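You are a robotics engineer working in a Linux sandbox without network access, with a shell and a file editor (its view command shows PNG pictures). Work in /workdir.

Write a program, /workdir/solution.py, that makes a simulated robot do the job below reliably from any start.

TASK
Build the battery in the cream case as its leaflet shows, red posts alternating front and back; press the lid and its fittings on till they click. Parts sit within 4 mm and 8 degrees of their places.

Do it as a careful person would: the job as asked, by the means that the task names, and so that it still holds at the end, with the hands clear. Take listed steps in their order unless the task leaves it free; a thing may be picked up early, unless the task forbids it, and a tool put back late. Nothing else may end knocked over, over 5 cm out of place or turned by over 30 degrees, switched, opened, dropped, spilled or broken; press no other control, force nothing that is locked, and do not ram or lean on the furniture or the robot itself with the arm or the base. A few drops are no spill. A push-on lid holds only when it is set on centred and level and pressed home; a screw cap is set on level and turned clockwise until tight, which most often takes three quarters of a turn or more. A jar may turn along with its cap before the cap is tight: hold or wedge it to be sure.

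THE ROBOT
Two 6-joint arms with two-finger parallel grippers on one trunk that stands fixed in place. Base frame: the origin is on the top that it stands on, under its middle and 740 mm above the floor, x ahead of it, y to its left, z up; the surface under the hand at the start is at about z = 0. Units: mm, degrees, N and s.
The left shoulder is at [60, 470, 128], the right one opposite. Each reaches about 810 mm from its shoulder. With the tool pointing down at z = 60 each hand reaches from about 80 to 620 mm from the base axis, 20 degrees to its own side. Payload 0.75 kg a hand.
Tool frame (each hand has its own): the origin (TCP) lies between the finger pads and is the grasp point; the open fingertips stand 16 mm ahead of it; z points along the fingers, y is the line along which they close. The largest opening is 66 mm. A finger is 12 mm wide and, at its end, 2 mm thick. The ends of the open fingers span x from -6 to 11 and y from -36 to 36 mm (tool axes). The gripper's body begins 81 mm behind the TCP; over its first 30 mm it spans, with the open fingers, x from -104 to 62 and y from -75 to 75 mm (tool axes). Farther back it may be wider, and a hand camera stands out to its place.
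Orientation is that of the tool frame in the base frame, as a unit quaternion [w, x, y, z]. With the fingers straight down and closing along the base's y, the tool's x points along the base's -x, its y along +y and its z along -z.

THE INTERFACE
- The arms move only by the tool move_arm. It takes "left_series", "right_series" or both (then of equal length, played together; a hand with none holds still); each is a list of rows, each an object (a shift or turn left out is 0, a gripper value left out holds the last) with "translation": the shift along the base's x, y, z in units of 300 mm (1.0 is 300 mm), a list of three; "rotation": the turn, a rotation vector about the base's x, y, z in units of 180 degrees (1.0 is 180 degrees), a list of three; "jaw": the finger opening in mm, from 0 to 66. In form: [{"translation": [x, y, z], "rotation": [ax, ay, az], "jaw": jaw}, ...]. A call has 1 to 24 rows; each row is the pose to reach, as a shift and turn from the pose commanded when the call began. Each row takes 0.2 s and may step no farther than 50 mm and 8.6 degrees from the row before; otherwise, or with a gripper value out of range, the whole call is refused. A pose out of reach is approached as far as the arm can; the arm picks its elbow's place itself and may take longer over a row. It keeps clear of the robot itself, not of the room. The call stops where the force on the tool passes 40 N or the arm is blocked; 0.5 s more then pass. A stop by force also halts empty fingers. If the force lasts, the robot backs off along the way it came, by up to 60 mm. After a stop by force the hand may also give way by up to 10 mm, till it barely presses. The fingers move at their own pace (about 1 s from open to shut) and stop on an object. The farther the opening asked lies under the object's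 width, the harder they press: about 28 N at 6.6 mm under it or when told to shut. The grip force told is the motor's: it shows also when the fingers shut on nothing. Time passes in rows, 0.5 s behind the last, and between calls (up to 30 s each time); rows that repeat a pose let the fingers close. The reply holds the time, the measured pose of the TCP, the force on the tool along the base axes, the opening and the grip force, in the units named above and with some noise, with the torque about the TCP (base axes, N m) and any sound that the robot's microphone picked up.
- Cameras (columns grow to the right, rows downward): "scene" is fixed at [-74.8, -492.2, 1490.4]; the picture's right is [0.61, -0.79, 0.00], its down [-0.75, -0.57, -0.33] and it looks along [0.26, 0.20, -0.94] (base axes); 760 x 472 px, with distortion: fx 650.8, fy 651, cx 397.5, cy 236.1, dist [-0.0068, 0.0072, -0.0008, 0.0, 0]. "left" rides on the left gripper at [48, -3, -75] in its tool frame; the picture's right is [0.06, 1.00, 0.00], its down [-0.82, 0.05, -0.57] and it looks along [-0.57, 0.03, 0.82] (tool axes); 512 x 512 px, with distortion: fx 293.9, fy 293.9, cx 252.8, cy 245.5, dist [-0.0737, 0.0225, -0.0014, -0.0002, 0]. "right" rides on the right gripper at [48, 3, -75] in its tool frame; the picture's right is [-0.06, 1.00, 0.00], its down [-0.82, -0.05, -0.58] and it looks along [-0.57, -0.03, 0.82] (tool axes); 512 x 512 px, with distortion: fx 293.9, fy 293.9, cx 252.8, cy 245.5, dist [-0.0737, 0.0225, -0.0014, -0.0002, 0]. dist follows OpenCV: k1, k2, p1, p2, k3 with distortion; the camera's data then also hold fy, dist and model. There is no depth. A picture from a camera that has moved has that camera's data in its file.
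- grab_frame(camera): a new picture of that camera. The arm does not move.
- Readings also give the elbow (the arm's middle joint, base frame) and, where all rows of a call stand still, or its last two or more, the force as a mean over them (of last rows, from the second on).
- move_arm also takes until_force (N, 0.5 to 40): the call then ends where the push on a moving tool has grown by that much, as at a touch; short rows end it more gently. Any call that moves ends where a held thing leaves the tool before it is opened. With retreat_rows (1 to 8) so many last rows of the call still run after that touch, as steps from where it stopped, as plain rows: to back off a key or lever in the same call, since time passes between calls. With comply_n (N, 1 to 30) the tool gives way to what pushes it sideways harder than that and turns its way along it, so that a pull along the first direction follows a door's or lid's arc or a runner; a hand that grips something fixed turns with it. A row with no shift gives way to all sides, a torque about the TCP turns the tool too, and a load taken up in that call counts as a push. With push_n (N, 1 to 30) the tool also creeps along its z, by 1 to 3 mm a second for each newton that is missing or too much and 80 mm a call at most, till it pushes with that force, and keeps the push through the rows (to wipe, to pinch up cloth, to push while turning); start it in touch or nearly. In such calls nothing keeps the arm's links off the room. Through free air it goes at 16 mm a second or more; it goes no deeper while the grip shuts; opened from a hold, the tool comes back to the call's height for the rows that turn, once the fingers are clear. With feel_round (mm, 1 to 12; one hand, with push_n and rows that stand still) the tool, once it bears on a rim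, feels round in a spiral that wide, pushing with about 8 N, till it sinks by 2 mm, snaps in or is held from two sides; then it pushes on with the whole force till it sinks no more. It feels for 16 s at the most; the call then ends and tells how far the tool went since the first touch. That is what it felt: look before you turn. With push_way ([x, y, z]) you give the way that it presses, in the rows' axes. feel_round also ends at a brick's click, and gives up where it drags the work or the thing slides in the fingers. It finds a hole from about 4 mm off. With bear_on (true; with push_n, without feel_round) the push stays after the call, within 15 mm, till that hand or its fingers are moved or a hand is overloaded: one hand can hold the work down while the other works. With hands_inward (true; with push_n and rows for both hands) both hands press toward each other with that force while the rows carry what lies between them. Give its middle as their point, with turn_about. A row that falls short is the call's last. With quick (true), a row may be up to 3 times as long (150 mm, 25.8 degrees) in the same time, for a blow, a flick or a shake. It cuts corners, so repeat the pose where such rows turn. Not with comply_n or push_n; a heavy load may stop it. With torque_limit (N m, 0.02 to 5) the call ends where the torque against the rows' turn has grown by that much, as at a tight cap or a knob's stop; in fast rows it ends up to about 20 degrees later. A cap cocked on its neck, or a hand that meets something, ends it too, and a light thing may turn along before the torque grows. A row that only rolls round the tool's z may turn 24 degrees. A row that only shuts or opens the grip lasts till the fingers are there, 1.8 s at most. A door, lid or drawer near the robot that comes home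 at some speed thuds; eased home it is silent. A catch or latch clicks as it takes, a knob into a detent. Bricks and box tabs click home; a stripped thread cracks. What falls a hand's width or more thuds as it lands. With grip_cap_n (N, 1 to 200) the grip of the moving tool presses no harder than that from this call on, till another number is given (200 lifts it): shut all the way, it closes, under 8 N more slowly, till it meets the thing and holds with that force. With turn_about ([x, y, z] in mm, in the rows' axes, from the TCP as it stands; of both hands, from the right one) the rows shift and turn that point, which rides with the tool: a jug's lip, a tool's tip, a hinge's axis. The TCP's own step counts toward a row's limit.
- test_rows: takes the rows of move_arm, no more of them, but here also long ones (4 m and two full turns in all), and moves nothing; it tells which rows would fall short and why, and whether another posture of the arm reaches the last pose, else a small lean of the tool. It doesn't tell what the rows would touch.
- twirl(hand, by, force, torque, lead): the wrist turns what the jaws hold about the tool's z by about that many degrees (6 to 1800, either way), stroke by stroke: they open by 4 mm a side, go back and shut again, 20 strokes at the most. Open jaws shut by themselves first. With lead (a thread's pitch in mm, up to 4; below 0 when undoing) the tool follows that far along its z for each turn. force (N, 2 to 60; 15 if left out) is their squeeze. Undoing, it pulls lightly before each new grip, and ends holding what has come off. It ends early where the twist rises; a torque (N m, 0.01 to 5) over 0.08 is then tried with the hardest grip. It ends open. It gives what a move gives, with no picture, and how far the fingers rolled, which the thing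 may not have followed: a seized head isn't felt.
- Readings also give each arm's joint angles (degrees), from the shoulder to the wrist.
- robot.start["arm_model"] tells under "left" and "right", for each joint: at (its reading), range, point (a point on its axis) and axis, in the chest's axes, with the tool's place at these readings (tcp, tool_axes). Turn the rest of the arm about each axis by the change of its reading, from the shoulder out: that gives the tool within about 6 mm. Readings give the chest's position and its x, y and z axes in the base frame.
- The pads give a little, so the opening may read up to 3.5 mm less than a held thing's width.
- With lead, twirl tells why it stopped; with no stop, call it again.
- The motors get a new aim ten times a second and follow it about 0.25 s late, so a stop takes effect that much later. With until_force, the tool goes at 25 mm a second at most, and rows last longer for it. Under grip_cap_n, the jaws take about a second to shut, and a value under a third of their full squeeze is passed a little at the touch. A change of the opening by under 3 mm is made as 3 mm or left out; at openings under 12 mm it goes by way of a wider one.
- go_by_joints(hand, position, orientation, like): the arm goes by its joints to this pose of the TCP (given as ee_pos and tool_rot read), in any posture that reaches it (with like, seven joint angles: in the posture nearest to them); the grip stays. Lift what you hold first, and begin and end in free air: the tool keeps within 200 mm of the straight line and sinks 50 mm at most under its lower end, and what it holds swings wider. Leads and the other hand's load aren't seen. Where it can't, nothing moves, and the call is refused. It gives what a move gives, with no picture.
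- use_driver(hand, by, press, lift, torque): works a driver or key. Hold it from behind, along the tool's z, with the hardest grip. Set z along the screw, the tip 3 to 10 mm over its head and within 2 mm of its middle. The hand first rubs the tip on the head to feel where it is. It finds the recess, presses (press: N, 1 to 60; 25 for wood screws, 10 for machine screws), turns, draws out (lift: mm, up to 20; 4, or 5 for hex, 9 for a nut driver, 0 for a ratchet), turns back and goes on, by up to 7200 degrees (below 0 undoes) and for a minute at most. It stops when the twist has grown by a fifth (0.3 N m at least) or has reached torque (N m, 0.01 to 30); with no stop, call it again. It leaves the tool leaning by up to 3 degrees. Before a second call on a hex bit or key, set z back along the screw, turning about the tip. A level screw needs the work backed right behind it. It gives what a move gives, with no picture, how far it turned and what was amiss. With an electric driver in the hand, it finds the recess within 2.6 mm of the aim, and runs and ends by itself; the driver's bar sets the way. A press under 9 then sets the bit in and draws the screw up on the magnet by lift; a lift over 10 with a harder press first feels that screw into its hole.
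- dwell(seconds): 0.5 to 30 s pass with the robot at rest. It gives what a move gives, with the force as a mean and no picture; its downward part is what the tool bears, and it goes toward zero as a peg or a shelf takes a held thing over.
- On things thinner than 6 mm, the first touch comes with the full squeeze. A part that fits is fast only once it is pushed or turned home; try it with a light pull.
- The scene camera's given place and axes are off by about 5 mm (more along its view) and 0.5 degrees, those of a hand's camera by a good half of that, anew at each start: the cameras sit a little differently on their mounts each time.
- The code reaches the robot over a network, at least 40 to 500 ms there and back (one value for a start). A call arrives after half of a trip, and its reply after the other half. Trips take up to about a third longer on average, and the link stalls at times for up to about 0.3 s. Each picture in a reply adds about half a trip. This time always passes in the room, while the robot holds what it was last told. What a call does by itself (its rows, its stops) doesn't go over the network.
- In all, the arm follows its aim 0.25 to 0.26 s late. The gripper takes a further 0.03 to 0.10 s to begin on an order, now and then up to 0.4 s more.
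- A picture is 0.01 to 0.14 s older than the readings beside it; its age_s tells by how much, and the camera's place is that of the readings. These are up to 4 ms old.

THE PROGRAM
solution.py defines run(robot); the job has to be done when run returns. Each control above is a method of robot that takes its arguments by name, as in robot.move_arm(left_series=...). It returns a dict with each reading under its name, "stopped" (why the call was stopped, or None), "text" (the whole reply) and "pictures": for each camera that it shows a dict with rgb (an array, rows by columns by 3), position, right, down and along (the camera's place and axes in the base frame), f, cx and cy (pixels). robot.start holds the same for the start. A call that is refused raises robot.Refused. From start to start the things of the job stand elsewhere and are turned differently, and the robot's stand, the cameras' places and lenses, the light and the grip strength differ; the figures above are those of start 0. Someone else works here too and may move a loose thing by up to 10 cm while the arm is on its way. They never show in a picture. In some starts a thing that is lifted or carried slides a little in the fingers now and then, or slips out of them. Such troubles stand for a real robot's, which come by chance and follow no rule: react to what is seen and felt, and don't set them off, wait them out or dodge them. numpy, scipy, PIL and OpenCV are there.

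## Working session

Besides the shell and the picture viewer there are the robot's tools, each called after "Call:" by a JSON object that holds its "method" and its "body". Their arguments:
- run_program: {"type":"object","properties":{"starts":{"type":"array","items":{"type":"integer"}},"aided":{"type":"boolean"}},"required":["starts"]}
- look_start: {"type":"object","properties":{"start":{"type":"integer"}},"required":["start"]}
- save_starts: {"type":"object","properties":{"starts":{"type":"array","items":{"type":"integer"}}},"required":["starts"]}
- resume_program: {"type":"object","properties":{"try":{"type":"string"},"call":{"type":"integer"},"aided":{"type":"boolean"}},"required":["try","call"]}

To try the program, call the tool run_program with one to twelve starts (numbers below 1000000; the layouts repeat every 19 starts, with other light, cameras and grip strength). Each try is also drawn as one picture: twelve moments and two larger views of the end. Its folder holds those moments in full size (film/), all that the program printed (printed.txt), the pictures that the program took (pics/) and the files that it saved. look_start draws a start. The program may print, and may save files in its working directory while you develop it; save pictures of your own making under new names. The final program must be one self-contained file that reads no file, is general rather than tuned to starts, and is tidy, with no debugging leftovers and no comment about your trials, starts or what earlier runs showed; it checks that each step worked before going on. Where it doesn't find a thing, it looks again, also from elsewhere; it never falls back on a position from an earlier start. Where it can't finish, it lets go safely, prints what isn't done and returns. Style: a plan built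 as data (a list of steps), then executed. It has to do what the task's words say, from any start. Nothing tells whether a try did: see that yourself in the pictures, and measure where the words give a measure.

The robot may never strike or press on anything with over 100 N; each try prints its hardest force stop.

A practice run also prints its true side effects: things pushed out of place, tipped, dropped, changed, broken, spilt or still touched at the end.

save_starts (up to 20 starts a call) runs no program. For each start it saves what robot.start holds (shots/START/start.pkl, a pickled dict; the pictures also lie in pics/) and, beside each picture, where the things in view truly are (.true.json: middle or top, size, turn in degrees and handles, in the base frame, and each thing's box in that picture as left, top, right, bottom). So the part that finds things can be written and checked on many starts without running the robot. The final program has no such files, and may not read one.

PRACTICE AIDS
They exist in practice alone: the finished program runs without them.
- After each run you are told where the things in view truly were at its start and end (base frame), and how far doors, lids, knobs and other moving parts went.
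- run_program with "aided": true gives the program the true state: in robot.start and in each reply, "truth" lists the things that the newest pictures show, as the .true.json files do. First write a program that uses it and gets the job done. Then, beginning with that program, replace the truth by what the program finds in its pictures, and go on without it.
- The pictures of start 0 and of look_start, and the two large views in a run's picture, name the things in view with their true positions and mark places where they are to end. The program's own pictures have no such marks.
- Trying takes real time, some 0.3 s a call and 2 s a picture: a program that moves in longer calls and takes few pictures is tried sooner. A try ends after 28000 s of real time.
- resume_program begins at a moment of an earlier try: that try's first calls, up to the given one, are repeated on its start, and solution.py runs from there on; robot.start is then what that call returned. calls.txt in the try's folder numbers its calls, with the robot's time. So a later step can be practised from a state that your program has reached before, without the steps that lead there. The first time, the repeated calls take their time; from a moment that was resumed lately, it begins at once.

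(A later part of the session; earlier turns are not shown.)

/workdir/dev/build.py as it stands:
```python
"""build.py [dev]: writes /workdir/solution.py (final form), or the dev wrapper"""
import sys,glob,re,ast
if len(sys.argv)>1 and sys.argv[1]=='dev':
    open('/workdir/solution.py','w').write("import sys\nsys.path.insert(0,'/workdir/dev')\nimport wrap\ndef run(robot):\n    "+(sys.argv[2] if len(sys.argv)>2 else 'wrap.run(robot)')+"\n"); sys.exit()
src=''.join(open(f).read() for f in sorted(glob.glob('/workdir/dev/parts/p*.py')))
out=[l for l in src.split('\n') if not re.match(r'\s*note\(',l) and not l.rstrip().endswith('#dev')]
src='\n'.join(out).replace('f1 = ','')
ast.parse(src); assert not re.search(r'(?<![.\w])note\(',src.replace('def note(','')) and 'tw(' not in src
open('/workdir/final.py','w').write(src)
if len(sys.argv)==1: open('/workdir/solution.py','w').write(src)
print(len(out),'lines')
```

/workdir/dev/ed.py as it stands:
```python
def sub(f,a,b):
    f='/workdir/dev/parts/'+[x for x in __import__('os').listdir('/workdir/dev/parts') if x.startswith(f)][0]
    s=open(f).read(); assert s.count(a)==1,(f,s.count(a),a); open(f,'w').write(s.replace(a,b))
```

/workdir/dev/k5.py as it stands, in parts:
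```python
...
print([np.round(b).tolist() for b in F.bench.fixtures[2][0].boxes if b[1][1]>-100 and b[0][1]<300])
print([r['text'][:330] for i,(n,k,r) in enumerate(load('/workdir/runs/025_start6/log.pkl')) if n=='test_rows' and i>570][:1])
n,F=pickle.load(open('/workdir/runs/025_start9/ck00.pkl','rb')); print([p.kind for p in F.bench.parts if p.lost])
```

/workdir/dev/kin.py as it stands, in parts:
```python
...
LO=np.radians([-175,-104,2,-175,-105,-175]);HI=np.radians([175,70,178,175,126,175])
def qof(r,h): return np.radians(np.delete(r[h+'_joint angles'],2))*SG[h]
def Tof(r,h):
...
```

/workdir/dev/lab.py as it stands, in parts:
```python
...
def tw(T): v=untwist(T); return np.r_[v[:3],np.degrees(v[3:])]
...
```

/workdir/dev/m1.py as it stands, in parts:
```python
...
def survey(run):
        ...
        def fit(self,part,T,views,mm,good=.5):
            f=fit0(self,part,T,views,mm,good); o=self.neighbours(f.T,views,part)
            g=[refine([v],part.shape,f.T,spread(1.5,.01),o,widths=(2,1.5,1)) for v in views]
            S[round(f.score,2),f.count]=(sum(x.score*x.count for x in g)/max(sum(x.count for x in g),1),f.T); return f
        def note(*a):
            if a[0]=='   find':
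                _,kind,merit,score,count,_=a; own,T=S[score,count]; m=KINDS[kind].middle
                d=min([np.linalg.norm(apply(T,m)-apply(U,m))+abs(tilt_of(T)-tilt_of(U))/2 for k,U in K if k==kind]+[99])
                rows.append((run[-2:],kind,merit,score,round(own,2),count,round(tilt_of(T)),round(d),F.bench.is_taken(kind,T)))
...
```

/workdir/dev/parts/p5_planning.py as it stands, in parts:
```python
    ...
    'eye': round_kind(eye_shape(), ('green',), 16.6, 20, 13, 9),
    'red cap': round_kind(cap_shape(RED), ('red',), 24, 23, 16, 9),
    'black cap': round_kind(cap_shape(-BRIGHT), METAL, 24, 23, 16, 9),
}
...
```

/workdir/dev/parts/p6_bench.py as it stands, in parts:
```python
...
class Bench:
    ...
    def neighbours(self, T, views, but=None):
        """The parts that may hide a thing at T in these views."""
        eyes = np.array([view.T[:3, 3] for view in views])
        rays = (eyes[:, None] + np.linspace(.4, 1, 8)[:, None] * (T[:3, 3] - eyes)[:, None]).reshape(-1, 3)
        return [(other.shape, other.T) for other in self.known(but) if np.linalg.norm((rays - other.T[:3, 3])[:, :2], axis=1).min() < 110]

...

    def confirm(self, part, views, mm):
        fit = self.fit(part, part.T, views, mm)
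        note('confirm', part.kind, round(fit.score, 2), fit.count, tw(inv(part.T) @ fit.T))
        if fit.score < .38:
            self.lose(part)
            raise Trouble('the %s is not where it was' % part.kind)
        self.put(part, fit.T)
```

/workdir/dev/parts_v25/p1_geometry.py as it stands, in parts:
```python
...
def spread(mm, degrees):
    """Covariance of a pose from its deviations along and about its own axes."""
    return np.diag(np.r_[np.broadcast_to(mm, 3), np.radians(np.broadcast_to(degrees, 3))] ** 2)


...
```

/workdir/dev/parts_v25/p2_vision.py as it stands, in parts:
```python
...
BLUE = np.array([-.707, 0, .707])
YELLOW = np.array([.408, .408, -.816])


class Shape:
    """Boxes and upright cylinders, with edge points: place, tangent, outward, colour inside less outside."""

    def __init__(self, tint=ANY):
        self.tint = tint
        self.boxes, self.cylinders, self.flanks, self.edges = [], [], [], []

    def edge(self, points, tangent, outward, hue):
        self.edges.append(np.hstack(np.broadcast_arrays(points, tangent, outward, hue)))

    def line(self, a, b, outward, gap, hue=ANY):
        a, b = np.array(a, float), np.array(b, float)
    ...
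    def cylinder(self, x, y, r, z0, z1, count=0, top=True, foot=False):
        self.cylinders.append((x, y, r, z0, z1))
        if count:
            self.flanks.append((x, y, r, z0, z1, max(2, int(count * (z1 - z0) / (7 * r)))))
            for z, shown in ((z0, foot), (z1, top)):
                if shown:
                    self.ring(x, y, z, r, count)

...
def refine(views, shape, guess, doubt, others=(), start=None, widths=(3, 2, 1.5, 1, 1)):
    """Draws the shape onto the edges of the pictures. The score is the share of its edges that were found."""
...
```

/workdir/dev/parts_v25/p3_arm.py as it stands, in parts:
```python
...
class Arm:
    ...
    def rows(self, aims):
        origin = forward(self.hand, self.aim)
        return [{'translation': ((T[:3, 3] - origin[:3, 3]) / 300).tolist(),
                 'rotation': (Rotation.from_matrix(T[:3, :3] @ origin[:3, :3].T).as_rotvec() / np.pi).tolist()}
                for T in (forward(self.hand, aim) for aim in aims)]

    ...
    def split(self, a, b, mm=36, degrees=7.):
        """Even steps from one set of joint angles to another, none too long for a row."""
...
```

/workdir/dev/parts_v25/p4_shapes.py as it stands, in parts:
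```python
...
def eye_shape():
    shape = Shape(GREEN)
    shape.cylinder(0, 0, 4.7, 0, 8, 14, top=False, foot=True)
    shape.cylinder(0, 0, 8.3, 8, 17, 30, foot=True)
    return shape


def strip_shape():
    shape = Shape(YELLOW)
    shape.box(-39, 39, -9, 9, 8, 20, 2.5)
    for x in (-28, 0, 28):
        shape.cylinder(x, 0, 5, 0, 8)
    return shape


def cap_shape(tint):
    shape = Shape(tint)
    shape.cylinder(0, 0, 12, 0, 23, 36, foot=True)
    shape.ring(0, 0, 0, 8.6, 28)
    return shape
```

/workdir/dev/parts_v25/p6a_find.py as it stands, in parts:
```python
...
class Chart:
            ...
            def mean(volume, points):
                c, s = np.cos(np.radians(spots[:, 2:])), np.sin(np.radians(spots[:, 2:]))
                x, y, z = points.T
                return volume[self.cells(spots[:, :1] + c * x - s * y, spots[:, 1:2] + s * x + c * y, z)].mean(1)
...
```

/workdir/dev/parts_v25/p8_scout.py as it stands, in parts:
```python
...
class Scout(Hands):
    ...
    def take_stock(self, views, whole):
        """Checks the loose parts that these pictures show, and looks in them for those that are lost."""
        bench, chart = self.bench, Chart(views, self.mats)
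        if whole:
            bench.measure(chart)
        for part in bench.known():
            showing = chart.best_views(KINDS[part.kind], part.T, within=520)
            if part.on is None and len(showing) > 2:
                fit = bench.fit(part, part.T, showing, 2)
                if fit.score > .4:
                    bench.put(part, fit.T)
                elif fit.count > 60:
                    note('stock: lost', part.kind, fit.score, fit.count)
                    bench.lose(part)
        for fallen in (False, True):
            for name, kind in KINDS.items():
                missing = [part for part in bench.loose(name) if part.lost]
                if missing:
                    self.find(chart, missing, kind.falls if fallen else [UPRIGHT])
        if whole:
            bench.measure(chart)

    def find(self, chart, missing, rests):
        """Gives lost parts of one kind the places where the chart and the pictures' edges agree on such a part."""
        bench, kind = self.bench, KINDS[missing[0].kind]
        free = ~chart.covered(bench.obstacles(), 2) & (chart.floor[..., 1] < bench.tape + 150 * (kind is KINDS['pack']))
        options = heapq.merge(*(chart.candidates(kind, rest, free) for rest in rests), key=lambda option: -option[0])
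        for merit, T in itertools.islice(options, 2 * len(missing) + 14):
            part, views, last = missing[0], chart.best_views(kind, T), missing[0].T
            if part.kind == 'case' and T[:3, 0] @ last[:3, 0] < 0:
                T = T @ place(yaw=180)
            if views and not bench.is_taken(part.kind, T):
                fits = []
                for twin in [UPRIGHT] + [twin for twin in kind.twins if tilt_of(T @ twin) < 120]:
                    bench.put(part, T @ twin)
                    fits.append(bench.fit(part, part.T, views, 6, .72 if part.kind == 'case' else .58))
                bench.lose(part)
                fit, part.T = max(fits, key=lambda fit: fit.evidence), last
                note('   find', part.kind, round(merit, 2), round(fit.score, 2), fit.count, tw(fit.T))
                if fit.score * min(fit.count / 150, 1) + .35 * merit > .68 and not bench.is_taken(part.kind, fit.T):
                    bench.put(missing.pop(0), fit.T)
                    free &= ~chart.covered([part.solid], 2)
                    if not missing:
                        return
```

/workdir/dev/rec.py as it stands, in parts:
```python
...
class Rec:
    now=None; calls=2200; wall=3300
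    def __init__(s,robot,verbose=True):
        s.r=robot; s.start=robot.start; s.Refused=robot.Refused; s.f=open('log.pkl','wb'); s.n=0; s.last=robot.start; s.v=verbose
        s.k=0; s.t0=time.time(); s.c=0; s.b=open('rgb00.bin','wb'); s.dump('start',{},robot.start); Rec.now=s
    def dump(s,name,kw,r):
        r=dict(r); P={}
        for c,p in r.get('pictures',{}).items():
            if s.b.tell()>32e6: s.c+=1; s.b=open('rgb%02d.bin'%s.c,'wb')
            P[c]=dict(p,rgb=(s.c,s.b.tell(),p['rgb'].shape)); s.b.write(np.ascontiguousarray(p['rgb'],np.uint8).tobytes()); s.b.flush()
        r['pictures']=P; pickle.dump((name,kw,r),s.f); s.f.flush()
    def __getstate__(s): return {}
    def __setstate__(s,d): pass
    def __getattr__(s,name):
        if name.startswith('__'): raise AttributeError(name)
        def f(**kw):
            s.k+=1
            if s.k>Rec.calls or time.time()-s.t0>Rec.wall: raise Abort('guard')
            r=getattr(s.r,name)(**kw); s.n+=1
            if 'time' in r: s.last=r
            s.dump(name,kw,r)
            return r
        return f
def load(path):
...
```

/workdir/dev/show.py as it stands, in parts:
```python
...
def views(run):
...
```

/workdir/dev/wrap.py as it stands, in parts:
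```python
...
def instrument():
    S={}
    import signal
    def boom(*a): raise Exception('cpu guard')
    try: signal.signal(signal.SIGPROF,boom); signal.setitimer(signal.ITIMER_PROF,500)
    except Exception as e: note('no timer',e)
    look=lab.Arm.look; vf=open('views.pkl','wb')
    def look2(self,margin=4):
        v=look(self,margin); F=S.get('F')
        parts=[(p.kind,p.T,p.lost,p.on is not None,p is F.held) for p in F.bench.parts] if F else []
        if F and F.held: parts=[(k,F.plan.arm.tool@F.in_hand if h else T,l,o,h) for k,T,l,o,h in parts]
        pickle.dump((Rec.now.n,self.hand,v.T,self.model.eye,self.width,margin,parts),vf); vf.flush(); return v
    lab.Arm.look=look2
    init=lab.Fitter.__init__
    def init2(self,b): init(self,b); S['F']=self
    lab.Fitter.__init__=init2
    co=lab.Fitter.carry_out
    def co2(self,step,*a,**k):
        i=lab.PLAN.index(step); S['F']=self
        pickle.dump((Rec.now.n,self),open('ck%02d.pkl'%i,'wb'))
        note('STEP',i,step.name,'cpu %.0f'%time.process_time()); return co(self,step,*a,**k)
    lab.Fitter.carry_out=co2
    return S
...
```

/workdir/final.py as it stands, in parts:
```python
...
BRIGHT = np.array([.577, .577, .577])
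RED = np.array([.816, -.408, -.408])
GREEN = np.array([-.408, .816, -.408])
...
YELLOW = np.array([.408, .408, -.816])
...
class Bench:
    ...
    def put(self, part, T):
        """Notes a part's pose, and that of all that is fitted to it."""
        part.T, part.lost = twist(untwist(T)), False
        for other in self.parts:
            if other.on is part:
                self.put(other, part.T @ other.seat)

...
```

```bash
cd /workdir/dev; cat > m2.py <<'EOF'
from m1 import *
def cap(t,r0,r1,h):
    s=Shape(np.array(t)); 
    for i in range(3): s.cylinder(0,0,r0+(r1-r0)*i/2,h*i/3,h*(i+1)/3,36,top=i==2,foot=i==0)
    return s
D={k:[] for k in ('red cap','black cap','eye','strip')}
for run in '023_start8 025_start2 025_start5'.split():
    V=views(run)
    for l in open('../runs/%s/notes.txt'%run):
        for k in D:
            if 'confirm '+k in l:
                v=V[int(l.split()[0])]; T=min([T for kd,T,lost,on,h in v.parts if kd==k],key=lambda T:np.linalg.norm(T[:3,3]-v.T[:3,3])); d=np.linalg.norm(T[:3,3]-v.T[:3,3])
                D[k].append((0 if d>190 else 1 if d>122 else 2,v,T,[]))
    for v in V.values():
        for kd,T,lost,on,h in v.parts:
            if h and kd in D: D[kd].append((3 if T[2,3]>150 else 4,v,T,[(KINDS[a].shape,b) for a,b,*_ in v.parts if a=='lid']))
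def sc(k,s): return np.array([np.mean([refine([v],s,T,spread((2,2,1),.3),o).score for g,v,T,o in D[k] if g==G] or [0]) for G in range(5)]).round(2)
for k,ts in (('red cap',[RED,(.25,-.7,-.67),(.5,-.6,-.6)]),('eye',[GREEN,(-.6,.5,-.62),(-.5,.65,-.55)]),('strip',[YELLOW,(.3,.1,-.95),(.4,.25,-.88)])):
    for t in ts: s=KINDS[k].shape; s.tint=np.array(t); print(k,t,sc(k,s))
for r0,r1,h in ((12,12,23),(11.7,11.7,22.5),(12,11.5,23),(12,11,23),(12,11.5,22),(12,11,22),(12.3,11.3,22.5),(11.8,11.3,22.5)):
    print(r0,r1,h,sc('red cap',cap((.25,-.7,-.67),r0,r1,h)),sc('black cap',cap(-BRIGHT,r0,r1,h)))
EOF
python3 m2.py
```

```text
red cap [ 0.82 -0.41 -0.41] [0.52 0.54 0.53 0.52 0.49]
red cap (0.25, -0.7, -0.67) [0.61 0.61 0.58 0.65 0.54]
red cap (0.5, -0.6, -0.6) [0.61 0.58 0.58 0.67 0.55]
eye [-0.41  0.82 -0.41] [0.6  0.6  0.52 0.5  0.61]
eye (-0.6, 0.5, -0.62) [0.68 0.64 0.52 0.75 0.55]
eye (-0.5, 0.65, -0.55) [0.65 0.62 0.53 0.72 0.58]
strip [ 0.41  0.41 -0.82] [0.78 0.66 0.68 0.63 0.7 ]
strip (0.3, 0.1, -0.95) [0.7  0.59 0.63 0.68 0.69]
strip (0.4, 0.25, -0.88) [0.77 0.64 0.68 0.67 0.7 ]
12 12 23 [0.61 0.61 0.58 0.66 0.55] [0.8  0.79 0.76 0.81 0.66]
11.7 11.7 22.5 [0.72 0.75 0.69 0.64 0.54] [0.65 0.68 0.78 0.72 0.46]
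12 11.5 23 [0.82 0.56 0.47 0.65 0.5 ] [0.68 0.6  0.71 0.64 0.49]
12 11 23 [0.78 0.62 0.5  0.62 0.38] [0.62 0.43 0.48 0.48 0.47]
12 11.5 22 [0.82 0.59 0.53 0.57 0.46] [0.66 0.58 0.53 0.56 0.39]
12 11 22 [0.78 0.55 0.48 0.54 0.32] [0.63 0.45 0.48 0.38 0.3 ]
12.3 11.3 22.5 [0.81 0.61 0.48 0.68 0.45] [0.65 0.52 0.47 0.66 0.52]
11.8 11.3 22.5 [0.8  0.57 0.5  0.51 0.4 ] [0.61 0.56 0.51 0.6  0.42]
```

```bash
cd /workdir/dev; cat > e9.py <<'EOF'
from ed import sub
sub('p4','Shape(GREEN)','Shape((-.55, .58, -.6))')
sub('p4','Shape(YELLOW)','Shape((.4, .25, -.88))')
sub('p4','''def cap_shape(tint):
    shape = Shape(tint)
    shape.cylinder(0, 0, 12, 0, 23, 36, foot=True)''','''def cap_shape(tint, radius):
    shape = Shape(tint)
    shape.cylinder(0, 0, radius, 0, 23, 36, foot=True)''')
sub('p5','cap_shape(RED)','cap_shape((.35, -.67, -.65), 11.8)')
sub('p5','cap_shape(-BRIGHT)','cap_shape(-BRIGHT, 12)')
sub('p2','YELLOW = np.array([.408, .408, -.816])\n','')
sub('p2','''colour inside less outside."""
''','''colour inside less outside.
    The tint is that colour step along the silhouette."""
''')
sub('p8','''                note('   find', part.kind, round(merit, 2), round(fit.score, 2), fit.count, tw(fit.T))
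                if fit.score * min(fit.count / 150, 1) + .35 * merit > .68 and''','''                score = bench.likeness(part, fit.T, views)
                note('   find', part.kind, round(merit, 2), round(score, 2), fit.count, tw(fit.T))
                if score + .35 * merit > .69 and''')
sub('p8','''                if fit.score > .4:
                    bench.put(part, fit.T)''','''                if bench.likeness(part, fit.T, showing) > .42:
                    bench.put(part, fit.T)''')
sub('p8','elif fit.count > 60:','elif fit.count > 140:')
sub('p6_','''    def confirm(self''','''    def likeness(self, part, T, views):
        """The share of a part's edges that is found at T in pictures from afar, which need not quite agree."""
        fits = [refine([view], part.shape, T, spread(1.5, .01), self.neighbours(T, views, part), widths=(2, 1.5, 1)) for view in views]
        return sum(fit.score * fit.count for fit in fits) / max(sum(fit.count for fit in fits), 150)

    def confirm(self''')
EOF
python3 e9.py; grep -n YELLOW parts/*; sed -i 's/ITIMER_PROF,500/ITIMER_PROF,800/' wrap.py; sed -i 's/wall=3300/wall=4500/' rec.py; cat > m3.py <<'EOF'
from m1 import *
for run in sys.argv[1:]:
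    F,vs,K=survey(run); rows=[]; lab.note=lambda *a:rows.append(a); t=time.time(); F.take_stock(vs,True)
    print(run,round(time.time()-t),[p.kind for p in F.bench.parts if p.lost],sorted((round(float(r[3]+.35*r[2]),2),r[1]) for r in rows if .58<r[3]+.35*r[2]<.83))
EOF
python3 m3.py 025_start9 025_start15 & python3 m3.py 025_start11 023_start8; wait; python3 build.py dev
```

```text
025_start11 38 [] [(0.61, 'pillar')]
023_start8 21 [] [(0.82, 'pack'), (0.83, 'strip')]
025_start9 27 [] [(0.76, 'pack'), (0.79, 'pack'), (0.82, 'strip'), (0.82, 'strip'), (0.83, 'pack')]
025_start15 47 [] [(0.58, 'pillar')]
```

Call:
{"method": "run_program", "body": {"starts": [9,11,13,15,16,17,18,5], "aided": true}}

```text
start 9: the program ran to its end; ended at 1313 s after 892 calls; force stops 0; side effects: none; picture: runs/027_start9/film.png
truly, at the start (base frame, mm): empty battery case middle [273.0, -110.0, 46.0], turned -90.0 degrees; plate pack middle [106.0, 186.0, 52.0], turned -139.0 degrees; plate pack middle [181.0, 112.0, 56.0], turned 102.0 degrees; plate pack middle [232.0, 242.0, 52.0], turned -80.0 degrees; plate pack middle [396.0, 249.0, 56.0], turned -179.0 degrees; plate pack middle [453.0, 170.0, 52.0], turned -174.0 degrees; plate pack middle [175.0, -56.0, 52.0], turned -47.0 degrees; cell link middle [371.0, -309.0, 5.0], turned -118.0 degrees; cell link middle [259.0, -420.0, 5.0], turned -89.0 degrees; cell link middle [449.0, -393.0, 5.0], turned 8.0 degrees; cell link middle [231.0, -516.0, 5.0], turned 41.0 degrees; terminal pillar middle [449.0, -327.0, 20.0], turned 87.0 degrees; terminal pillar middle [200.0, -351.0, 20.0], turned 155.0 degrees; blue battery lid middle [411.0, -115.0, 20.0], turned 85.0 degrees; yellow vent strip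 middle [283.0, -267.0, 10.0], turned -136.0 degrees; yellow vent strip middle [156.0, -266.0, 10.0], turned -97.0 degrees
truly, at the end (base frame, mm): empty battery case middle [273.0, -109.0, 46.0], turned -90.0 degrees; plate pack middle [272.0, -94.0, 57.0], turned -90.0 degrees; plate pack middle [274.0, -66.0, 57.0], turned 90.0 degrees; plate pack middle [273.0, -178.0, 57.0], turned 90.0 degrees; plate pack middle [273.0, -124.0, 57.0], turned 90.0 degrees; blue battery lid middle [273.0, -109.0, 108.0], turned -90.0 degrees; yellow vent strip middle [282.0, -151.0, 129.0], turned 90.0 degrees; yellow vent strip middle [282.0, -67.0, 129.0], turned -90.0 degrees; green charge eye middle [247.0, -123.0, 127.0], turned 56.0 degrees; red post cap middle [250.0, -39.0, 127.0], turned -12.0 degrees; black post cap middle [251.0, -179.0, 127.0], turned 19.0 degrees; refilled battery middle [298.0, 480.0, 58.0], turned -90.0 degrees; red terminal boot middle [343.0, 350.0, 15.0], turned -90.0 degrees; brass thumb nut middle [284.0, 350.0, 6.0], turned -90.0 degrees; black terminal boot middle [343.0, 294.0, 15.0], turned -90.0 degrees; terminal spacer middle [230.0, 350.0, 5.0], turned -90.0 degrees
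The battery is built.

start 11: the program ran to its end; ended at 1388 s after 995 calls; force stops 0; side effects: none; picture: runs/027_start11/film.png
truly, at the start (base frame, mm): empty battery case middle [295.0, -135.0, 46.0], turned 112.0 degrees; plate pack middle [192.0, -53.0, 52.0], turned 4.0 degrees; plate pack middle [214.0, 287.0, 19.0], turned 81.0 degrees; plate pack middle [91.0, 47.0, 56.0], turned 108.0 degrees; plate pack middle [457.0, 24.0, 52.0], turned 107.0 degrees; plate pack middle [229.0, 128.0, 60.0], turned 91.0 degrees; plate pack middle [436.0, 141.0, 52.0], turned 41.0 degrees; cell link middle [416.0, -429.0, 5.0], turned -104.0 degrees; cell link middle [361.0, -363.0, 5.0], turned 179.0 degrees; cell link middle [284.0, -413.0, 5.0], turned 127.0 degrees; cell link middle [230.0, -406.0, 5.0], turned -91.0 degrees; cell link middle [532.0, -311.0, 5.0], turned 18.0 degrees; terminal pillar middle [346.0, -313.0, 20.0], turned -180.0 degrees; terminal pillar middle [141.0, -273.0, 20.0], turned -116.0 degrees; blue battery lid middle [440.0, -106.0, 20.0], turned -89.0 degrees; yellow vent strip middle [231.0, -321.0, 10.0], turned -42.0 degrees
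truly, at the end (base frame, mm): empty battery case middle [296.0, -133.0, 46.0], turned 112.0 degrees; plate pack middle [323.0, -197.0, 57.0], turned 112.0 degrees; plate pack middle [271.0, -68.0, 57.0], turned -68.0 degrees; plate pack middle [301.0, -146.0, 57.0], turned 113.0 degrees; plate pack middle [312.0, -172.0, 57.0], turned -68.0 degrees; cell link middle [307.0, -98.0, 98.0], turned 112.0 degrees; blue battery lid middle [296.0, -133.0, 108.0], turned 112.0 degrees; yellow vent strip middle [304.0, -175.0, 129.0], turned -67.0 degrees; yellow vent strip middle [272.0, -98.0, 129.0], turned -68.0 degrees; green charge eye middle [315.0, -110.0, 127.0], turned 42.0 degrees; red post cap middle [343.0, -190.0, 127.0], turned 28.0 degrees; black post cap middle [290.0, -60.0, 127.0], turned 87.0 degrees; refilled battery middle [298.0, 480.0, 58.0], turned -90.0 degrees; brass thumb nut middle [284.0, 350.0, 6.0], turned -90.0 degrees; terminal spacer middle [243.0, 346.0, 5.0], turned -77.0 degrees; black terminal boot middle [343.0, 294.0, 15.0], turned -90.0 degrees
The battery is built.

start 13: the program ran to its end; ended at 1276 s after 898 calls; force stops 0; side effects: none; picture: runs/027_start13/film.png
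truly, at the start (base frame, mm): empty battery case middle [285.0, -188.0, 46.0], turned -101.0 degrees; plate pack middle [124.0, -203.0, 52.0], turned -13.0 degrees; plate pack middle [134.0, -97.0, 52.0], turned -127.0 degrees; plate pack middle [468.0, -64.0, 52.0], turned 59.0 degrees; plate pack middle [434.0, 160.0, 52.0], turned 140.0 degrees; plate pack middle [139.0, 61.0, 52.0], turned -23.0 degrees; plate pack middle [371.0, -40.0, 60.0], turned -90.0 degrees; cell link middle [191.0, -226.0, 5.0], turned 91.0 degrees; cell link middle [549.0, -480.0, 5.0], turned 140.0 degrees; cell link middle [280.0, -406.0, 5.0], turned 104.0 degrees; cell link middle [42.0, -348.0, 5.0], turned 160.0 degrees; cell link middle [376.0, -375.0, 5.0], turned 132.0 degrees; terminal pillar middle [288.0, -545.0, 20.0], turned 107.0 degrees; terminal pillar middle [426.0, -520.0, 20.0], turned 122.0 degrees; blue battery lid middle [426.0, -236.0, 20.0], turned -102.0 degrees; yellow vent strip middle [186.0, -358.0, 10.0], turned -179.0 degrees
truly, at the end (base frame, mm): empty battery case middle [286.0, -187.0, 46.0], turned -101.0 degrees; plate pack middle [299.0, -118.0, 57.0], turned -101.0 degrees; plate pack middle [288.0, -174.0, 57.0], turned -101.0 degrees; plate pack middle [293.0, -145.0, 57.0], turned 79.0 degrees; plate pack middle [273.0, -255.0, 57.0], turned 79.0 degrees; plate pack middle [283.0, -201.0, 57.0], turned 79.0 degrees; plate pack middle [277.0, -229.0, 57.0], turned -101.0 degrees; cell link middle [259.0, -210.0, 98.0], turned 79.0 degrees; cell link middle [308.0, -192.0, 98.0], turned -101.0 degrees; cell link middle [297.0, -247.0, 98.0], turned 78.0 degrees; cell link middle [270.0, -155.0, 98.0], turned -101.0 degrees; terminal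 pillar middle [278.0, -113.0, 113.0], turned 6.0 degrees; terminal pillar middle [252.0, -252.0, 113.0], turned -69.0 degrees; blue battery lid middle [286.0, -187.0, 108.0], turned -101.0 degrees; yellow vent strip middle [303.0, -148.0, 129.0], turned -101.0 degrees; yellow vent strip middle [287.0, -230.0, 129.0], turned 79.0 degrees
The battery is built.

start 15: the program ran to its end; ended at 1619 s after 1063 calls; force stops 1, the hardest at 40 N; side effects: none; picture: runs/027_start15/film.png
truly, at the start (base frame, mm): empty battery case middle [289.0, -246.0, 46.0], turned -90.0 degrees; plate pack middle [265.0, 84.0, 60.0], turned -90.0 degrees; plate pack middle [477.0, -39.0, 52.0], turned -21.0 degrees; plate pack middle [557.0, 89.0, 52.0], turned 112.0 degrees; plate pack middle [129.0, -51.0, 52.0], turned -140.0 degrees; plate pack middle [371.0, 22.0, 60.0], turned -90.0 degrees; plate pack middle [304.0, 192.0, 29.0], turned -130.0 degrees; cell link middle [383.0, -472.0, 5.0], turned -91.0 degrees; cell link middle [195.0, -298.0, 5.0], turned 20.0 degrees; cell link middle [218.0, -416.0, 5.0], turned 75.0 degrees; cell link middle [164.0, -191.0, 5.0], turned 154.0 degrees; cell link middle [153.0, -602.0, 5.0], turned -150.0 degrees; terminal pillar middle [320.0, -101.0, 20.0], turned 21.0 degrees; terminal pillar middle [63.0, -313.0, 20.0], turned -134.0 degrees; blue battery lid middle [465.0, -263.0, 20.0], turned -89.0 degrees; yellow vent strip middle [471.0, -602.0, 10.0], turned 61.0 degrees
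truly, at the end (base frame, mm): empty battery case middle [291.0, -245.0, 46.0], turned -90.0 degrees; plate pack middle [292.0, -314.0, 57.0], turned 90.0 degrees; terminal pillar middle [269.0, -315.0, 113.0], turned 109.0 degrees; blue battery lid middle [291.0, -245.0, 108.0], turned -90.0 degrees; yellow vent strip middle [300.0, -203.0, 129.0], turned 90.0 degrees; yellow vent strip middle [300.0, -287.0, 129.0], turned -90.0 degrees; green charge eye middle [265.0, -259.0, 127.0], turned -49.0 degrees; red post cap middle [269.0, -175.0, 127.0], turned 132.0 degrees; black post cap middle [269.0, -315.0, 127.0], turned -124.0 degrees; refilled battery middle [298.0, 380.0, 58.0], turned -90.0 degrees; red terminal boot middle [343.0, 250.0, 15.0], turned -90.0 degrees; long valve cover middle [398.0, 530.0, 7.0], turned -90.0 degrees; brass thumb nut middle [284.0, 250.0, 6.0], turned -90.0 degrees; terminal spacer middle [230.0, 250.0, 5.0], turned -90.0 degrees; black terminal boot middle [352.0, 220.0, 15.0], turned -88.0 degrees; brass thumb nut middle [286.0, 225.0, 6.0], turned -97.0 degrees
The battery is built.

start 16: the program ran to its end; ended at 1052 s after 883 calls; force stops 0; side effects: none; picture: runs/027_start16/film.png
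truly, at the start (base frame, mm): empty battery case middle [267.0, -149.0, 46.0], turned -88.0 degrees; plate pack middle [202.0, 203.0, 56.0], turned 25.0 degrees; plate pack middle [133.0, 62.0, 56.0], turned 108.0 degrees; plate pack middle [121.0, -183.0, 52.0], turned 126.0 degrees; plate pack middle [46.0, 174.0, 52.0], turned 37.0 degrees; plate pack middle [45.0, -97.0, 52.0], turned -72.0 degrees; plate pack middle [518.0, 114.0, 52.0], turned 106.0 degrees; cell link middle [237.0, -480.0, 5.0], turned -13.0 degrees; cell link middle [538.0, -456.0, 5.0], turned 30.0 degrees; cell link middle [188.0, -346.0, 5.0], turned 15.0 degrees; cell link middle [85.0, -22.0, 5.0], turned -90.0 degrees; cell link middle [272.0, -303.0, 5.0], turned -82.0 degrees; terminal pillar middle [243.0, -542.0, 20.0], turned 115.0 degrees; terminal pillar middle [292.0, -416.0, 20.0], turned -115.0 degrees; blue battery lid middle [395.0, -218.0, 20.0], turned -104.0 degrees; yellow vent strip middle [369.0, -358.0, 10.0], turned -11.0 degrees
truly, at the end (base frame, mm): empty battery case middle [267.0, -148.0, 46.0], turned -88.0 degrees; plate pack middle [267.0, -163.0, 57.0], turned 92.0 degrees; plate pack middle [266.0, -78.0, 57.0], turned -88.0 degrees; plate pack middle [267.0, -134.0, 57.0], turned -88.0 degrees; cell link middle [290.0, -148.0, 98.0], turned 92.0 degrees; cell link middle [245.0, -121.0, 98.0], turned -88.0 degrees; cell link middle [246.0, -177.0, 98.0], turned -88.0 degrees; blue battery lid middle [267.0, -148.0, 108.0], turned -88.0 degrees; yellow vent strip middle [278.0, -190.0, 129.0], turned -88.0 degrees; yellow vent strip middle [275.0, -106.0, 129.0], turned -88.0 degrees; green charge eye middle [242.0, -163.0, 127.0], turned -28.0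 degrees; red post cap middle [243.0, -79.0, 127.0], turned -15.0 degrees; black post cap middle [247.0, -219.0, 127.0], turned -81.0 degrees; refilled battery middle [248.0, 430.0, 58.0], turned -90.0 degrees; red terminal boot middle [293.0, 300.0, 15.0], turned -90.0 degrees; leaflet middle [532.0, 430.0, 133.0], turned -90.0 degrees
The battery is built.

start 17: the program ran to its end; ended at 1302 s after 898 calls; force stops 5, the hardest at 40 N; side effects: none; picture: runs/027_start17/film.png
truly, at the start (base frame, mm): empty battery case middle [309.0, -229.0, 46.0], turned -93.0 degrees; plate pack middle [132.0, 204.0, 52.0], turned 81.0 degrees; plate pack middle [137.0, -291.0, 52.0], turned 91.0 degrees; plate pack middle [61.0, -131.0, 52.0], turned 87.0 degrees; plate pack middle [413.0, 167.0, 52.0], turned 108.0 degrees; plate pack middle [489.0, 19.0, 52.0], turned 4.0 degrees; plate pack middle [445.0, -77.0, 52.0], turned 122.0 degrees; cell link middle [443.0, -385.0, 5.0], turned -25.0 degrees; cell link middle [345.0, -408.0, 5.0], turned -125.0 degrees; cell link middle [208.0, -338.0, 5.0], turned 73.0 degrees; cell link middle [216.0, -243.0, 5.0], turned -22.0 degrees; cell link middle [223.0, -104.0, 5.0], turned -28.0 degrees; terminal pillar middle [256.0, -376.0, 20.0], turned 158.0 degrees; terminal pillar middle [528.0, -463.0, 20.0], turned 57.0 degrees; blue battery lid middle [446.0, -213.0, 20.0], turned -90.0 degrees; yellow vent strip middle [367.0, -545.0, 10.0], turned 96.0 degrees
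truly, at the end (base frame, mm): empty battery case middle [310.0, -228.0, 46.0], turned -92.0 degrees; plate pack middle [313.0, -158.0, 57.0], turned -92.0 degrees; plate pack middle [308.0, -298.0, 57.0], turned 88.0 degrees; cell link middle [287.0, -255.0, 98.0], turned 88.0 degrees; cell link middle [290.0, -199.0, 98.0], turned 88.0 degrees; blue battery lid middle [310.0, -228.0, 108.0], turned -92.0 degrees; yellow vent strip middle [317.0, -271.0, 129.0], turned -93.0 degrees; yellow vent strip middle [321.0, -187.0, 129.0], turned 87.0 degrees; green charge eye middle [284.0, -241.0, 127.0], turned -166.0 degrees; red post cap middle [291.0, -158.0, 127.0], turned -108.0 degrees; black post cap middle [285.0, -297.0, 127.0], turned -48.0 degrees; refilled battery middle [298.0, 380.0, 58.0], turned -90.0 degrees; red terminal boot middle [343.0, 250.0, 15.0], turned -90.0 degrees; long valve cover middle [398.0, 530.0, 7.0], turned -90.0 degrees; brass thumb nut middle [284.0, 250.0, 6.0], turned -90.0 degrees; terminal spacer middle [230.0, 250.0, 5.0], turned -90.0 degrees
The battery is built.

start 18: the program ran to its end; ended at 1047 s after 885 calls; force stops 0; side effects: none; picture: runs/027_start18/film.png
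truly, at the start (base frame, mm): empty battery case middle [312.0, -118.0, 46.0], turned -94.0 degrees; plate pack middle [124.0, -45.0, 52.0], turned 77.0 degrees; plate pack middle [349.0, 240.0, 52.0], turned -107.0 degrees; plate pack middle [146.0, 73.0, 52.0], turned -100.0 degrees; plate pack middle [451.0, 236.0, 52.0], turned 10.0 degrees; plate pack middle [167.0, 224.0, 52.0], turned 145.0 degrees; plate pack middle [469.0, 125.0, 52.0], turned -26.0 degrees; cell link middle [537.0, -396.0, 5.0], turned 32.0 degrees; cell link middle [42.0, -307.0, 5.0], turned -72.0 degrees; cell link middle [397.0, -416.0, 5.0], turned 22.0 degrees; cell link middle [309.0, -268.0, 5.0], turned 87.0 degrees; cell link middle [138.0, -116.0, 5.0], turned -46.0 degrees; terminal pillar middle [190.0, -265.0, 20.0], turned -156.0 degrees; terminal pillar middle [418.0, -347.0, 20.0], turned -179.0 degrees; blue battery lid middle [422.0, -92.0, 20.0], turned -89.0 degrees; yellow vent strip middle [419.0, -272.0, 10.0], turned 33.0 degrees
truly, at the end (base frame, mm): empty battery case middle [312.0, -117.0, 46.0], turned -94.0 degrees; plate pack middle [313.0, -103.0, 57.0], turned -95.0 degrees; plate pack middle [307.0, -186.0, 57.0], turned 86.0 degrees; plate pack middle [318.0, -47.0, 57.0], turned -94.0 degrees; plate pack middle [311.0, -131.0, 57.0], turned 86.0 degrees; plate pack middle [309.0, -158.0, 57.0], turned -95.0 degrees; plate pack middle [315.0, -75.0, 57.0], turned 86.0 degrees; cell link middle [287.0, -143.0, 98.0], turned -95.0 degrees; cell link middle [339.0, -62.0, 98.0], turned 86.0 degrees; cell link middle [331.0, -173.0, 98.0], turned -95.0 degrees; cell link middle [335.0, -118.0, 98.0], turned 85.0 degrees; cell link middle [293.0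, -88.0, 98.0], turned 85.0 degrees; terminal pillar middle [295.0, -45.0, 113.0], turned 78.0 degrees; terminal pillar middle [286.0, -184.0, 113.0], turned -65.0 degrees; blue battery lid middle [312.0, -117.0, 108.0], turned -95.0 degrees; yellow vent strip middle [318.0, -160.0, 129.0], turned -95.0 degrees
The battery is built.

start 5: the program ran to its end; ended at 1312 s after 877 calls; force stops 0; side effects: none; picture: runs/027_start5/film.png
truly, at the start (base frame, mm): empty battery case middle [211.0, -153.0, 46.0], turned 172.0 degrees; plate pack middle [178.0, 197.0, 56.0], turned 92.0 degrees; plate pack middle [265.0, 122.0, 60.0], turned -90.0 degrees; plate pack middle [482.0, 125.0, 52.0], turned 150.0 degrees; plate pack middle [165.0, 119.0, 52.0], turned -152.0 degrees; plate pack middle [90.0, -47.0, 52.0], turned 4.0 degrees; plate pack middle [283.0, -24.0, 52.0], turned -159.0 degrees; cell link middle [418.0, -361.0, 5.0], turned 108.0 degrees; cell link middle [292.0, -323.0, 5.0], turned -134.0 degrees; cell link middle [121.0, -301.0, 5.0], turned 47.0 degrees; cell link middle [202.0, -302.0, 5.0], turned -174.0 degrees; cell link middle [180.0, -364.0, 5.0], turned 75.0 degrees; terminal pillar middle [362.0, -350.0, 20.0], turned 138.0 degrees; terminal pillar middle [415.0, -275.0, 20.0], turned 83.0 degrees; blue battery lid middle [382.0, -99.0, 20.0], turned -93.0 degrees; yellow vent strip middle [480.0, -258.0, 10.0], turned -89.0 degrees
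truly, at the end (base frame, mm): empty battery case middle [210.0, -153.0, 46.0], turned 173.0 degrees; plate pack middle [196.0, -150.0, 57.0], turned -7.0 degrees; plate pack middle [252.0, -157.0, 57.0], turned -7.0 degrees; plate pack middle [140.0, -144.0, 57.0], turned -6.0 degrees; plate pack middle [169.0, -148.0, 57.0], turned 173.0 degrees; plate pack middle [280.0, -160.0, 57.0], turned 173.0 degrees; plate pack middle [224.0, -155.0, 57.0], turned 173.0 degrees; blue battery lid middle [210.0, -153.0, 108.0], turned 173.0 degrees; yellow vent strip middle [167.0, -157.0, 129.0], turned 173.0 degrees; yellow vent strip middle [251.0, -167.0, 129.0], turned -7.0 degrees; green charge eye middle [200.0, -125.0, 127.0], turned -176.0 degrees; red post cap middle [282.0, -139.0, 127.0], turned -143.0 degrees; black post cap middle [143.0, -122.0, 127.0], turned -55.0 degrees; refilled battery middle [298.0, 480.0, 58.0], turned -90.0 degrees; red terminal boot middle [343.0, 350.0, 15.0], turned -90.0 degrees; brass thumb nut middle [284.0, 350.0, 6.0], turned -90.0 degrees
The battery is built.
```

```bash
cd /workdir/dev; cat > m4.py <<'EOF'
"""m4.py RUNNO: troubles, stops, sounds, moved bystanders"""
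from rec import load
import glob,sys,numpy as np,collections
for r in sorted(glob.glob('/workdir/runs/%s_*'%sys.argv[1])):
    L=load(r+'/log.pkl'); N=open(r+'/notes.txt').read().splitlines()
    S=collections.defaultdict(list)
    for i,(n,k,x) in enumerate(L):
        if x.get('heard'): S[x['heard']].append(i)
    print('==',r.split('/')[-1],N[-1].split()[-1],'cpu',{k:len(v) if k=='snap' else v for k,v in S.items()},'relays',sum('relay' in l for l in N),'push',sum('push' in l for l in N),'sunk',sum('sunk' in l for l in N),'lowered',sum('lowered' in l for l in N))
    for l in N:
        if 'TROUBLE' in l or 'Error' in l: print('  ',l[:140])
    for i,(n,k,x) in enumerate(L):
        h='left' if 'left_series' in k else 'right'
        if x.get('stopped'): print('   stop',i,x['stopped'][8:75],[round(v) for v in x[h+'_ee_pos']],[round(v) for v in x[h+'_joint angles']])
    first={}
    for i,(n,k,x) in enumerate(L):
        for t in x.get('truth') or []:
            if any(w in t['name'] for w in ('boot','nut','spacer','leaflet','rack','valve','refilled','tray')) and 'middle' in t:
                P=first.setdefault(t['name'],[])
                if all(np.linalg.norm(np.subtract(t['middle'],p))>2.5 for p in P):
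                    P.append(t['middle'])
                    if i>140: print('   moved?',i,t['name'],t['middle'])
EOF
python3 m4.py 027
```

```text
== 027_start11 125 cpu {'snap': 6} relays 6 push 0 sunk 25 lowered 23
    407  618 TROUBLE pack in cell 6 the pack slipped out of the fingers
   stop 406 in row 1 (left hand): the held thing left the tool; the commanded p [221, 310, 128] [46, -21, 0, 131, -2, 71, -53]
== 027_start13 94 cpu {'snap': 6} relays 4 push 0 sunk 19 lowered 19
    227  330 TROUBLE pack in cell 2 the pack cannot be seated as it is held
    381  548 TROUBLE link from cell 1 to 2 the link slipped out of the fingers
    692  985 TROUBLE charge eye the right arm cannot get down to the eye
   stop 380 in row 6 (right hand): the held thing left the tool; the commanded  [283, -412, 114] [17, -19, 0, 132, -3, 68, 90]
== 027_start15 138 cpu {'snap': 7, 'pop': [961]} relays 6 push 1 sunk 23 lowered 19
    306  488 TROUBLE pack in cell 4 the pack slipped out of the fingers
    903 1380 TROUBLE vent strip at the - end the strip is not where it was
   stop 305 in row 12 (left hand): the held thing left the tool; the commanded  [304, 207, 127] [47, 3, 0, 106, 0, 70, -41]
   stop 341 in row 6 (left hand): the force on the tool passed its limit at 40  [520, 80, 71] [52, 49, 0, 50, -39, 74, -98]
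== 027_start16 86 cpu {'snap': 6} relays 5 push 0 sunk 23 lowered 19
== 027_start17 98 cpu {'snap': 6} relays 4 push 0 sunk 19 lowered 20
    172  264 TROUBLE pack in cell 3 the pack slipped out of the fingers
    261  400 TROUBLE pack in cell 2 the left hand is stuck
    487  736 TROUBLE link from cell 3 to 4 the link slipped out of the fingers
   stop 171 in row 7 (right hand): the held thing left the tool; the commanded  [56, -126, 217] [92, -17, 0, 113, -2, 62, 8]
   stop 259 in row 5 (left hand): the force on the tool passed its limit at 40  [479, 30, 75] [40, 44, 0, 55, 21, 65, -54]
   stop 260 in row 6 (left hand): the force on the tool passed its limit at 40  [478, 30, 107] [40, 44, 0, 49, 20, 72, -51]
   stop 261 in row 7 (left hand): the force on the tool passed its limit at 40  [475, 32, 146] [40, 43, 0, 43, 20, 79, -48]
   stop 396 in row 6 (left hand): the force on the tool passed its limit at 40  [482, 30, 74] [40, 44, 0, 56, 23, 63, 124]
   stop 397 in row 7 (left hand): the force on the tool passed its limit at 40  [472, 40, 120] [39, 40, 0, 54, 22, 70, 127]
   stop 486 in row 5 (right hand): the held thing left the tool; the commanded  [216, -240, 86] [62, -9, 0, 129, -11, 59, 90]
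== 027_start18 99 cpu {'snap': 6} relays 5 push 0 sunk 22 lowered 21
    321  403 TROUBLE pack in cell 4 the pack slipped out of the fingers
   stop 320 in row 5 (left hand): the held thing left the tool; the commanded p [354, 245, 137] [39, 6, 0, 101, -2, 76, 20]
== 027_start5 94 cpu {'snap': 6} relays 4 push 0 sunk 21 lowered 19
== 027_start9 118 cpu {'snap': 6} relays 4 push 0 sunk 21 lowered 21
    502  765 TROUBLE link from cell 5 to 6 the link is not where it was
```

```bash
cd /workdir/dev; cat f5.py; n() { awk -v a=$2 -v b=$3 '$1>=a && $1<=b' ../runs/$1/notes.txt | grep -v "find\|base" | cut -c1-150; }; n 027_start11 392 470 | grep -v "confirm"| head -12; python3 f5.py 027_start11 401 407 left | cut -c1-130; n 027_start15 290 336 | head -12;  python3 f5.py 027_start15 303 306 left | cut -c1-130; PER=4 K=.75 python3 show.py 027_start11 402 405 409 412
```

```text
from lab import *
L=load('/workdir/runs/'+sys.argv[1]+'/log.pkl'); a,b=int(sys.argv[2]),int(sys.argv[3]); h=sys.argv[4] if len(sys.argv)>4 else 'right'
off=int(os.environ.get('OFF',0))
for i,(n,k,r) in enumerate(L):
    i+=off
    if a<=i<b and 'time' in r and h+'_ee_pos' in r:
        rows=k.get(h+'_series',[]); c=[t for t in r.get('truth',[]) if 'case' in t['name']]
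        print(i,n[:4],len(rows),(np.array(rows[-1]['translation'])*300).round(1) if rows else '',r[h+'_ee_pos'],np.delete(r[h+'_joint angles'],2),r[h+'_wrist_force'],r[h+'_width'],r['stopped'] or '',r.get('heard',''),'OOR' if 'out of reach' in r['text'] else '',(c[0]['centre'][:2],c[0]['yaw']) if c else '')
 407  618 TROUBLE pack in cell 6 the pack slipped out of the fingers
 408  619   anchor jump [ 1.74 -0.98 -0.8   0.37  0.46 -0.39] 618.6
 428  638   relay pack [222.18 297.85   1.33   0.17  -0.15  72.13] left 23 180 [168. -24.   0.   0.   0.  90.]
 440  656   held 0.22 -> 0.73 [-0.21 -0.15 -1.16 -0.08 -0.21  0.17]
 448  668   direct [170.06 -23.13   1.43   0.03  -0.02  90.56] 1.0 170
 466  692   held 0.66 -> 0.71 [-0.2   0.45  0.21 -0.06 -0.02  0.02]
 469  700   held 0.37 -> 0.67 [-0.69 -0.04  0.65  0.1   2.78 -0.42]
401 move 1 [-1.2 -0.5  1.6] [224.0, 333.2, 36.2] [ 41.9 -13.7 144.9  -2.9  48.6 -56.5] [4.7, -2.6, -3.9] 65.8    ([296.0, -134.0],
403 move 2 [0. 0. 0.] [222.9, 333.1, 36.8] [ 42.2 -13.8 144.9  -3.   48.8 -56.3] [4.7, -3.0, -0.5] 51.7    ([296.0, -134.0], 112.0
404 move 14 [ -2.5 -25.9  93.7] [220.0, 310.7, 124.2] [ 46.5 -20.3 131.   -2.   71.2 -52.9] [1.2, -0.7, -10.6] 51.7    ([296.0, -1
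406 move 2 [0. 0. 0.] [221.3, 310.5, 127.8] [ 46.5 -20.8 130.7  -2.2  71.4 -52.7] [1.0, 0.9, 0.8] 0.0 stopped in row 1 (left hand)
 292  462   inspect 0.65 78 [ 0.54 -0.61  0.22  0.35  0.23 -0.02]
 292  462 STEP 4 pack in cell 4 cpu 77
 293  462   relay pack [307.   138.45  18.71 -52.76 -68.65 -79.98] left 52 180 [ 152.    8.    0.   -0.   -0. -120.]
 297  472 confirm pack 0.64 169 [ 1.64  1.41  1.19  0.52  0.55 -0.68]
 299  474 confirm pack 0.64 342 [-0.98  0.04 -0.79 -0.   -0.33 -0.26]
 303  478 confirm pack 0.7 346 [-0.39 -0.    0.02 -0.22  0.16 -0.01]
 306  488 TROUBLE pack in cell 4 the pack slipped out of the fingers
 308  491   anchor jump [ 0.5   0.23  1.3   0.   -0.   -0.  ] 490.7
 327  517   relay pack [555.99  86.46   1.75  -0.05  -0.2  111.38] left 23 140 [168. -24.   0.   0.   0. -60.]
 332  532 confirm pack 0.73 151 [ 0.03  0.17 -1.03  0.13 -0.09  0.19]
 334  535 confirm pack 0.72 272 [-0.01  0.04  0.28  0.01  0.2   0.46]
304 move 2 [0. 0. 0.] [299.3, 233.8, 48.0] [ 45.    5.9 119.3  -0.8  54.6 -42.6] [-2.3, 2.8, 0.2] 51.0    ([289.0, -245.0], -91.0)
305 move 12 [  3.4 -27.   85.9] [303.8, 207.3, 127.2] [ 47.    2.6 106.5   0.4  70.5 -40.8] [1.4, -0.3, 0.3] 29.4 stopped in row 1
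```

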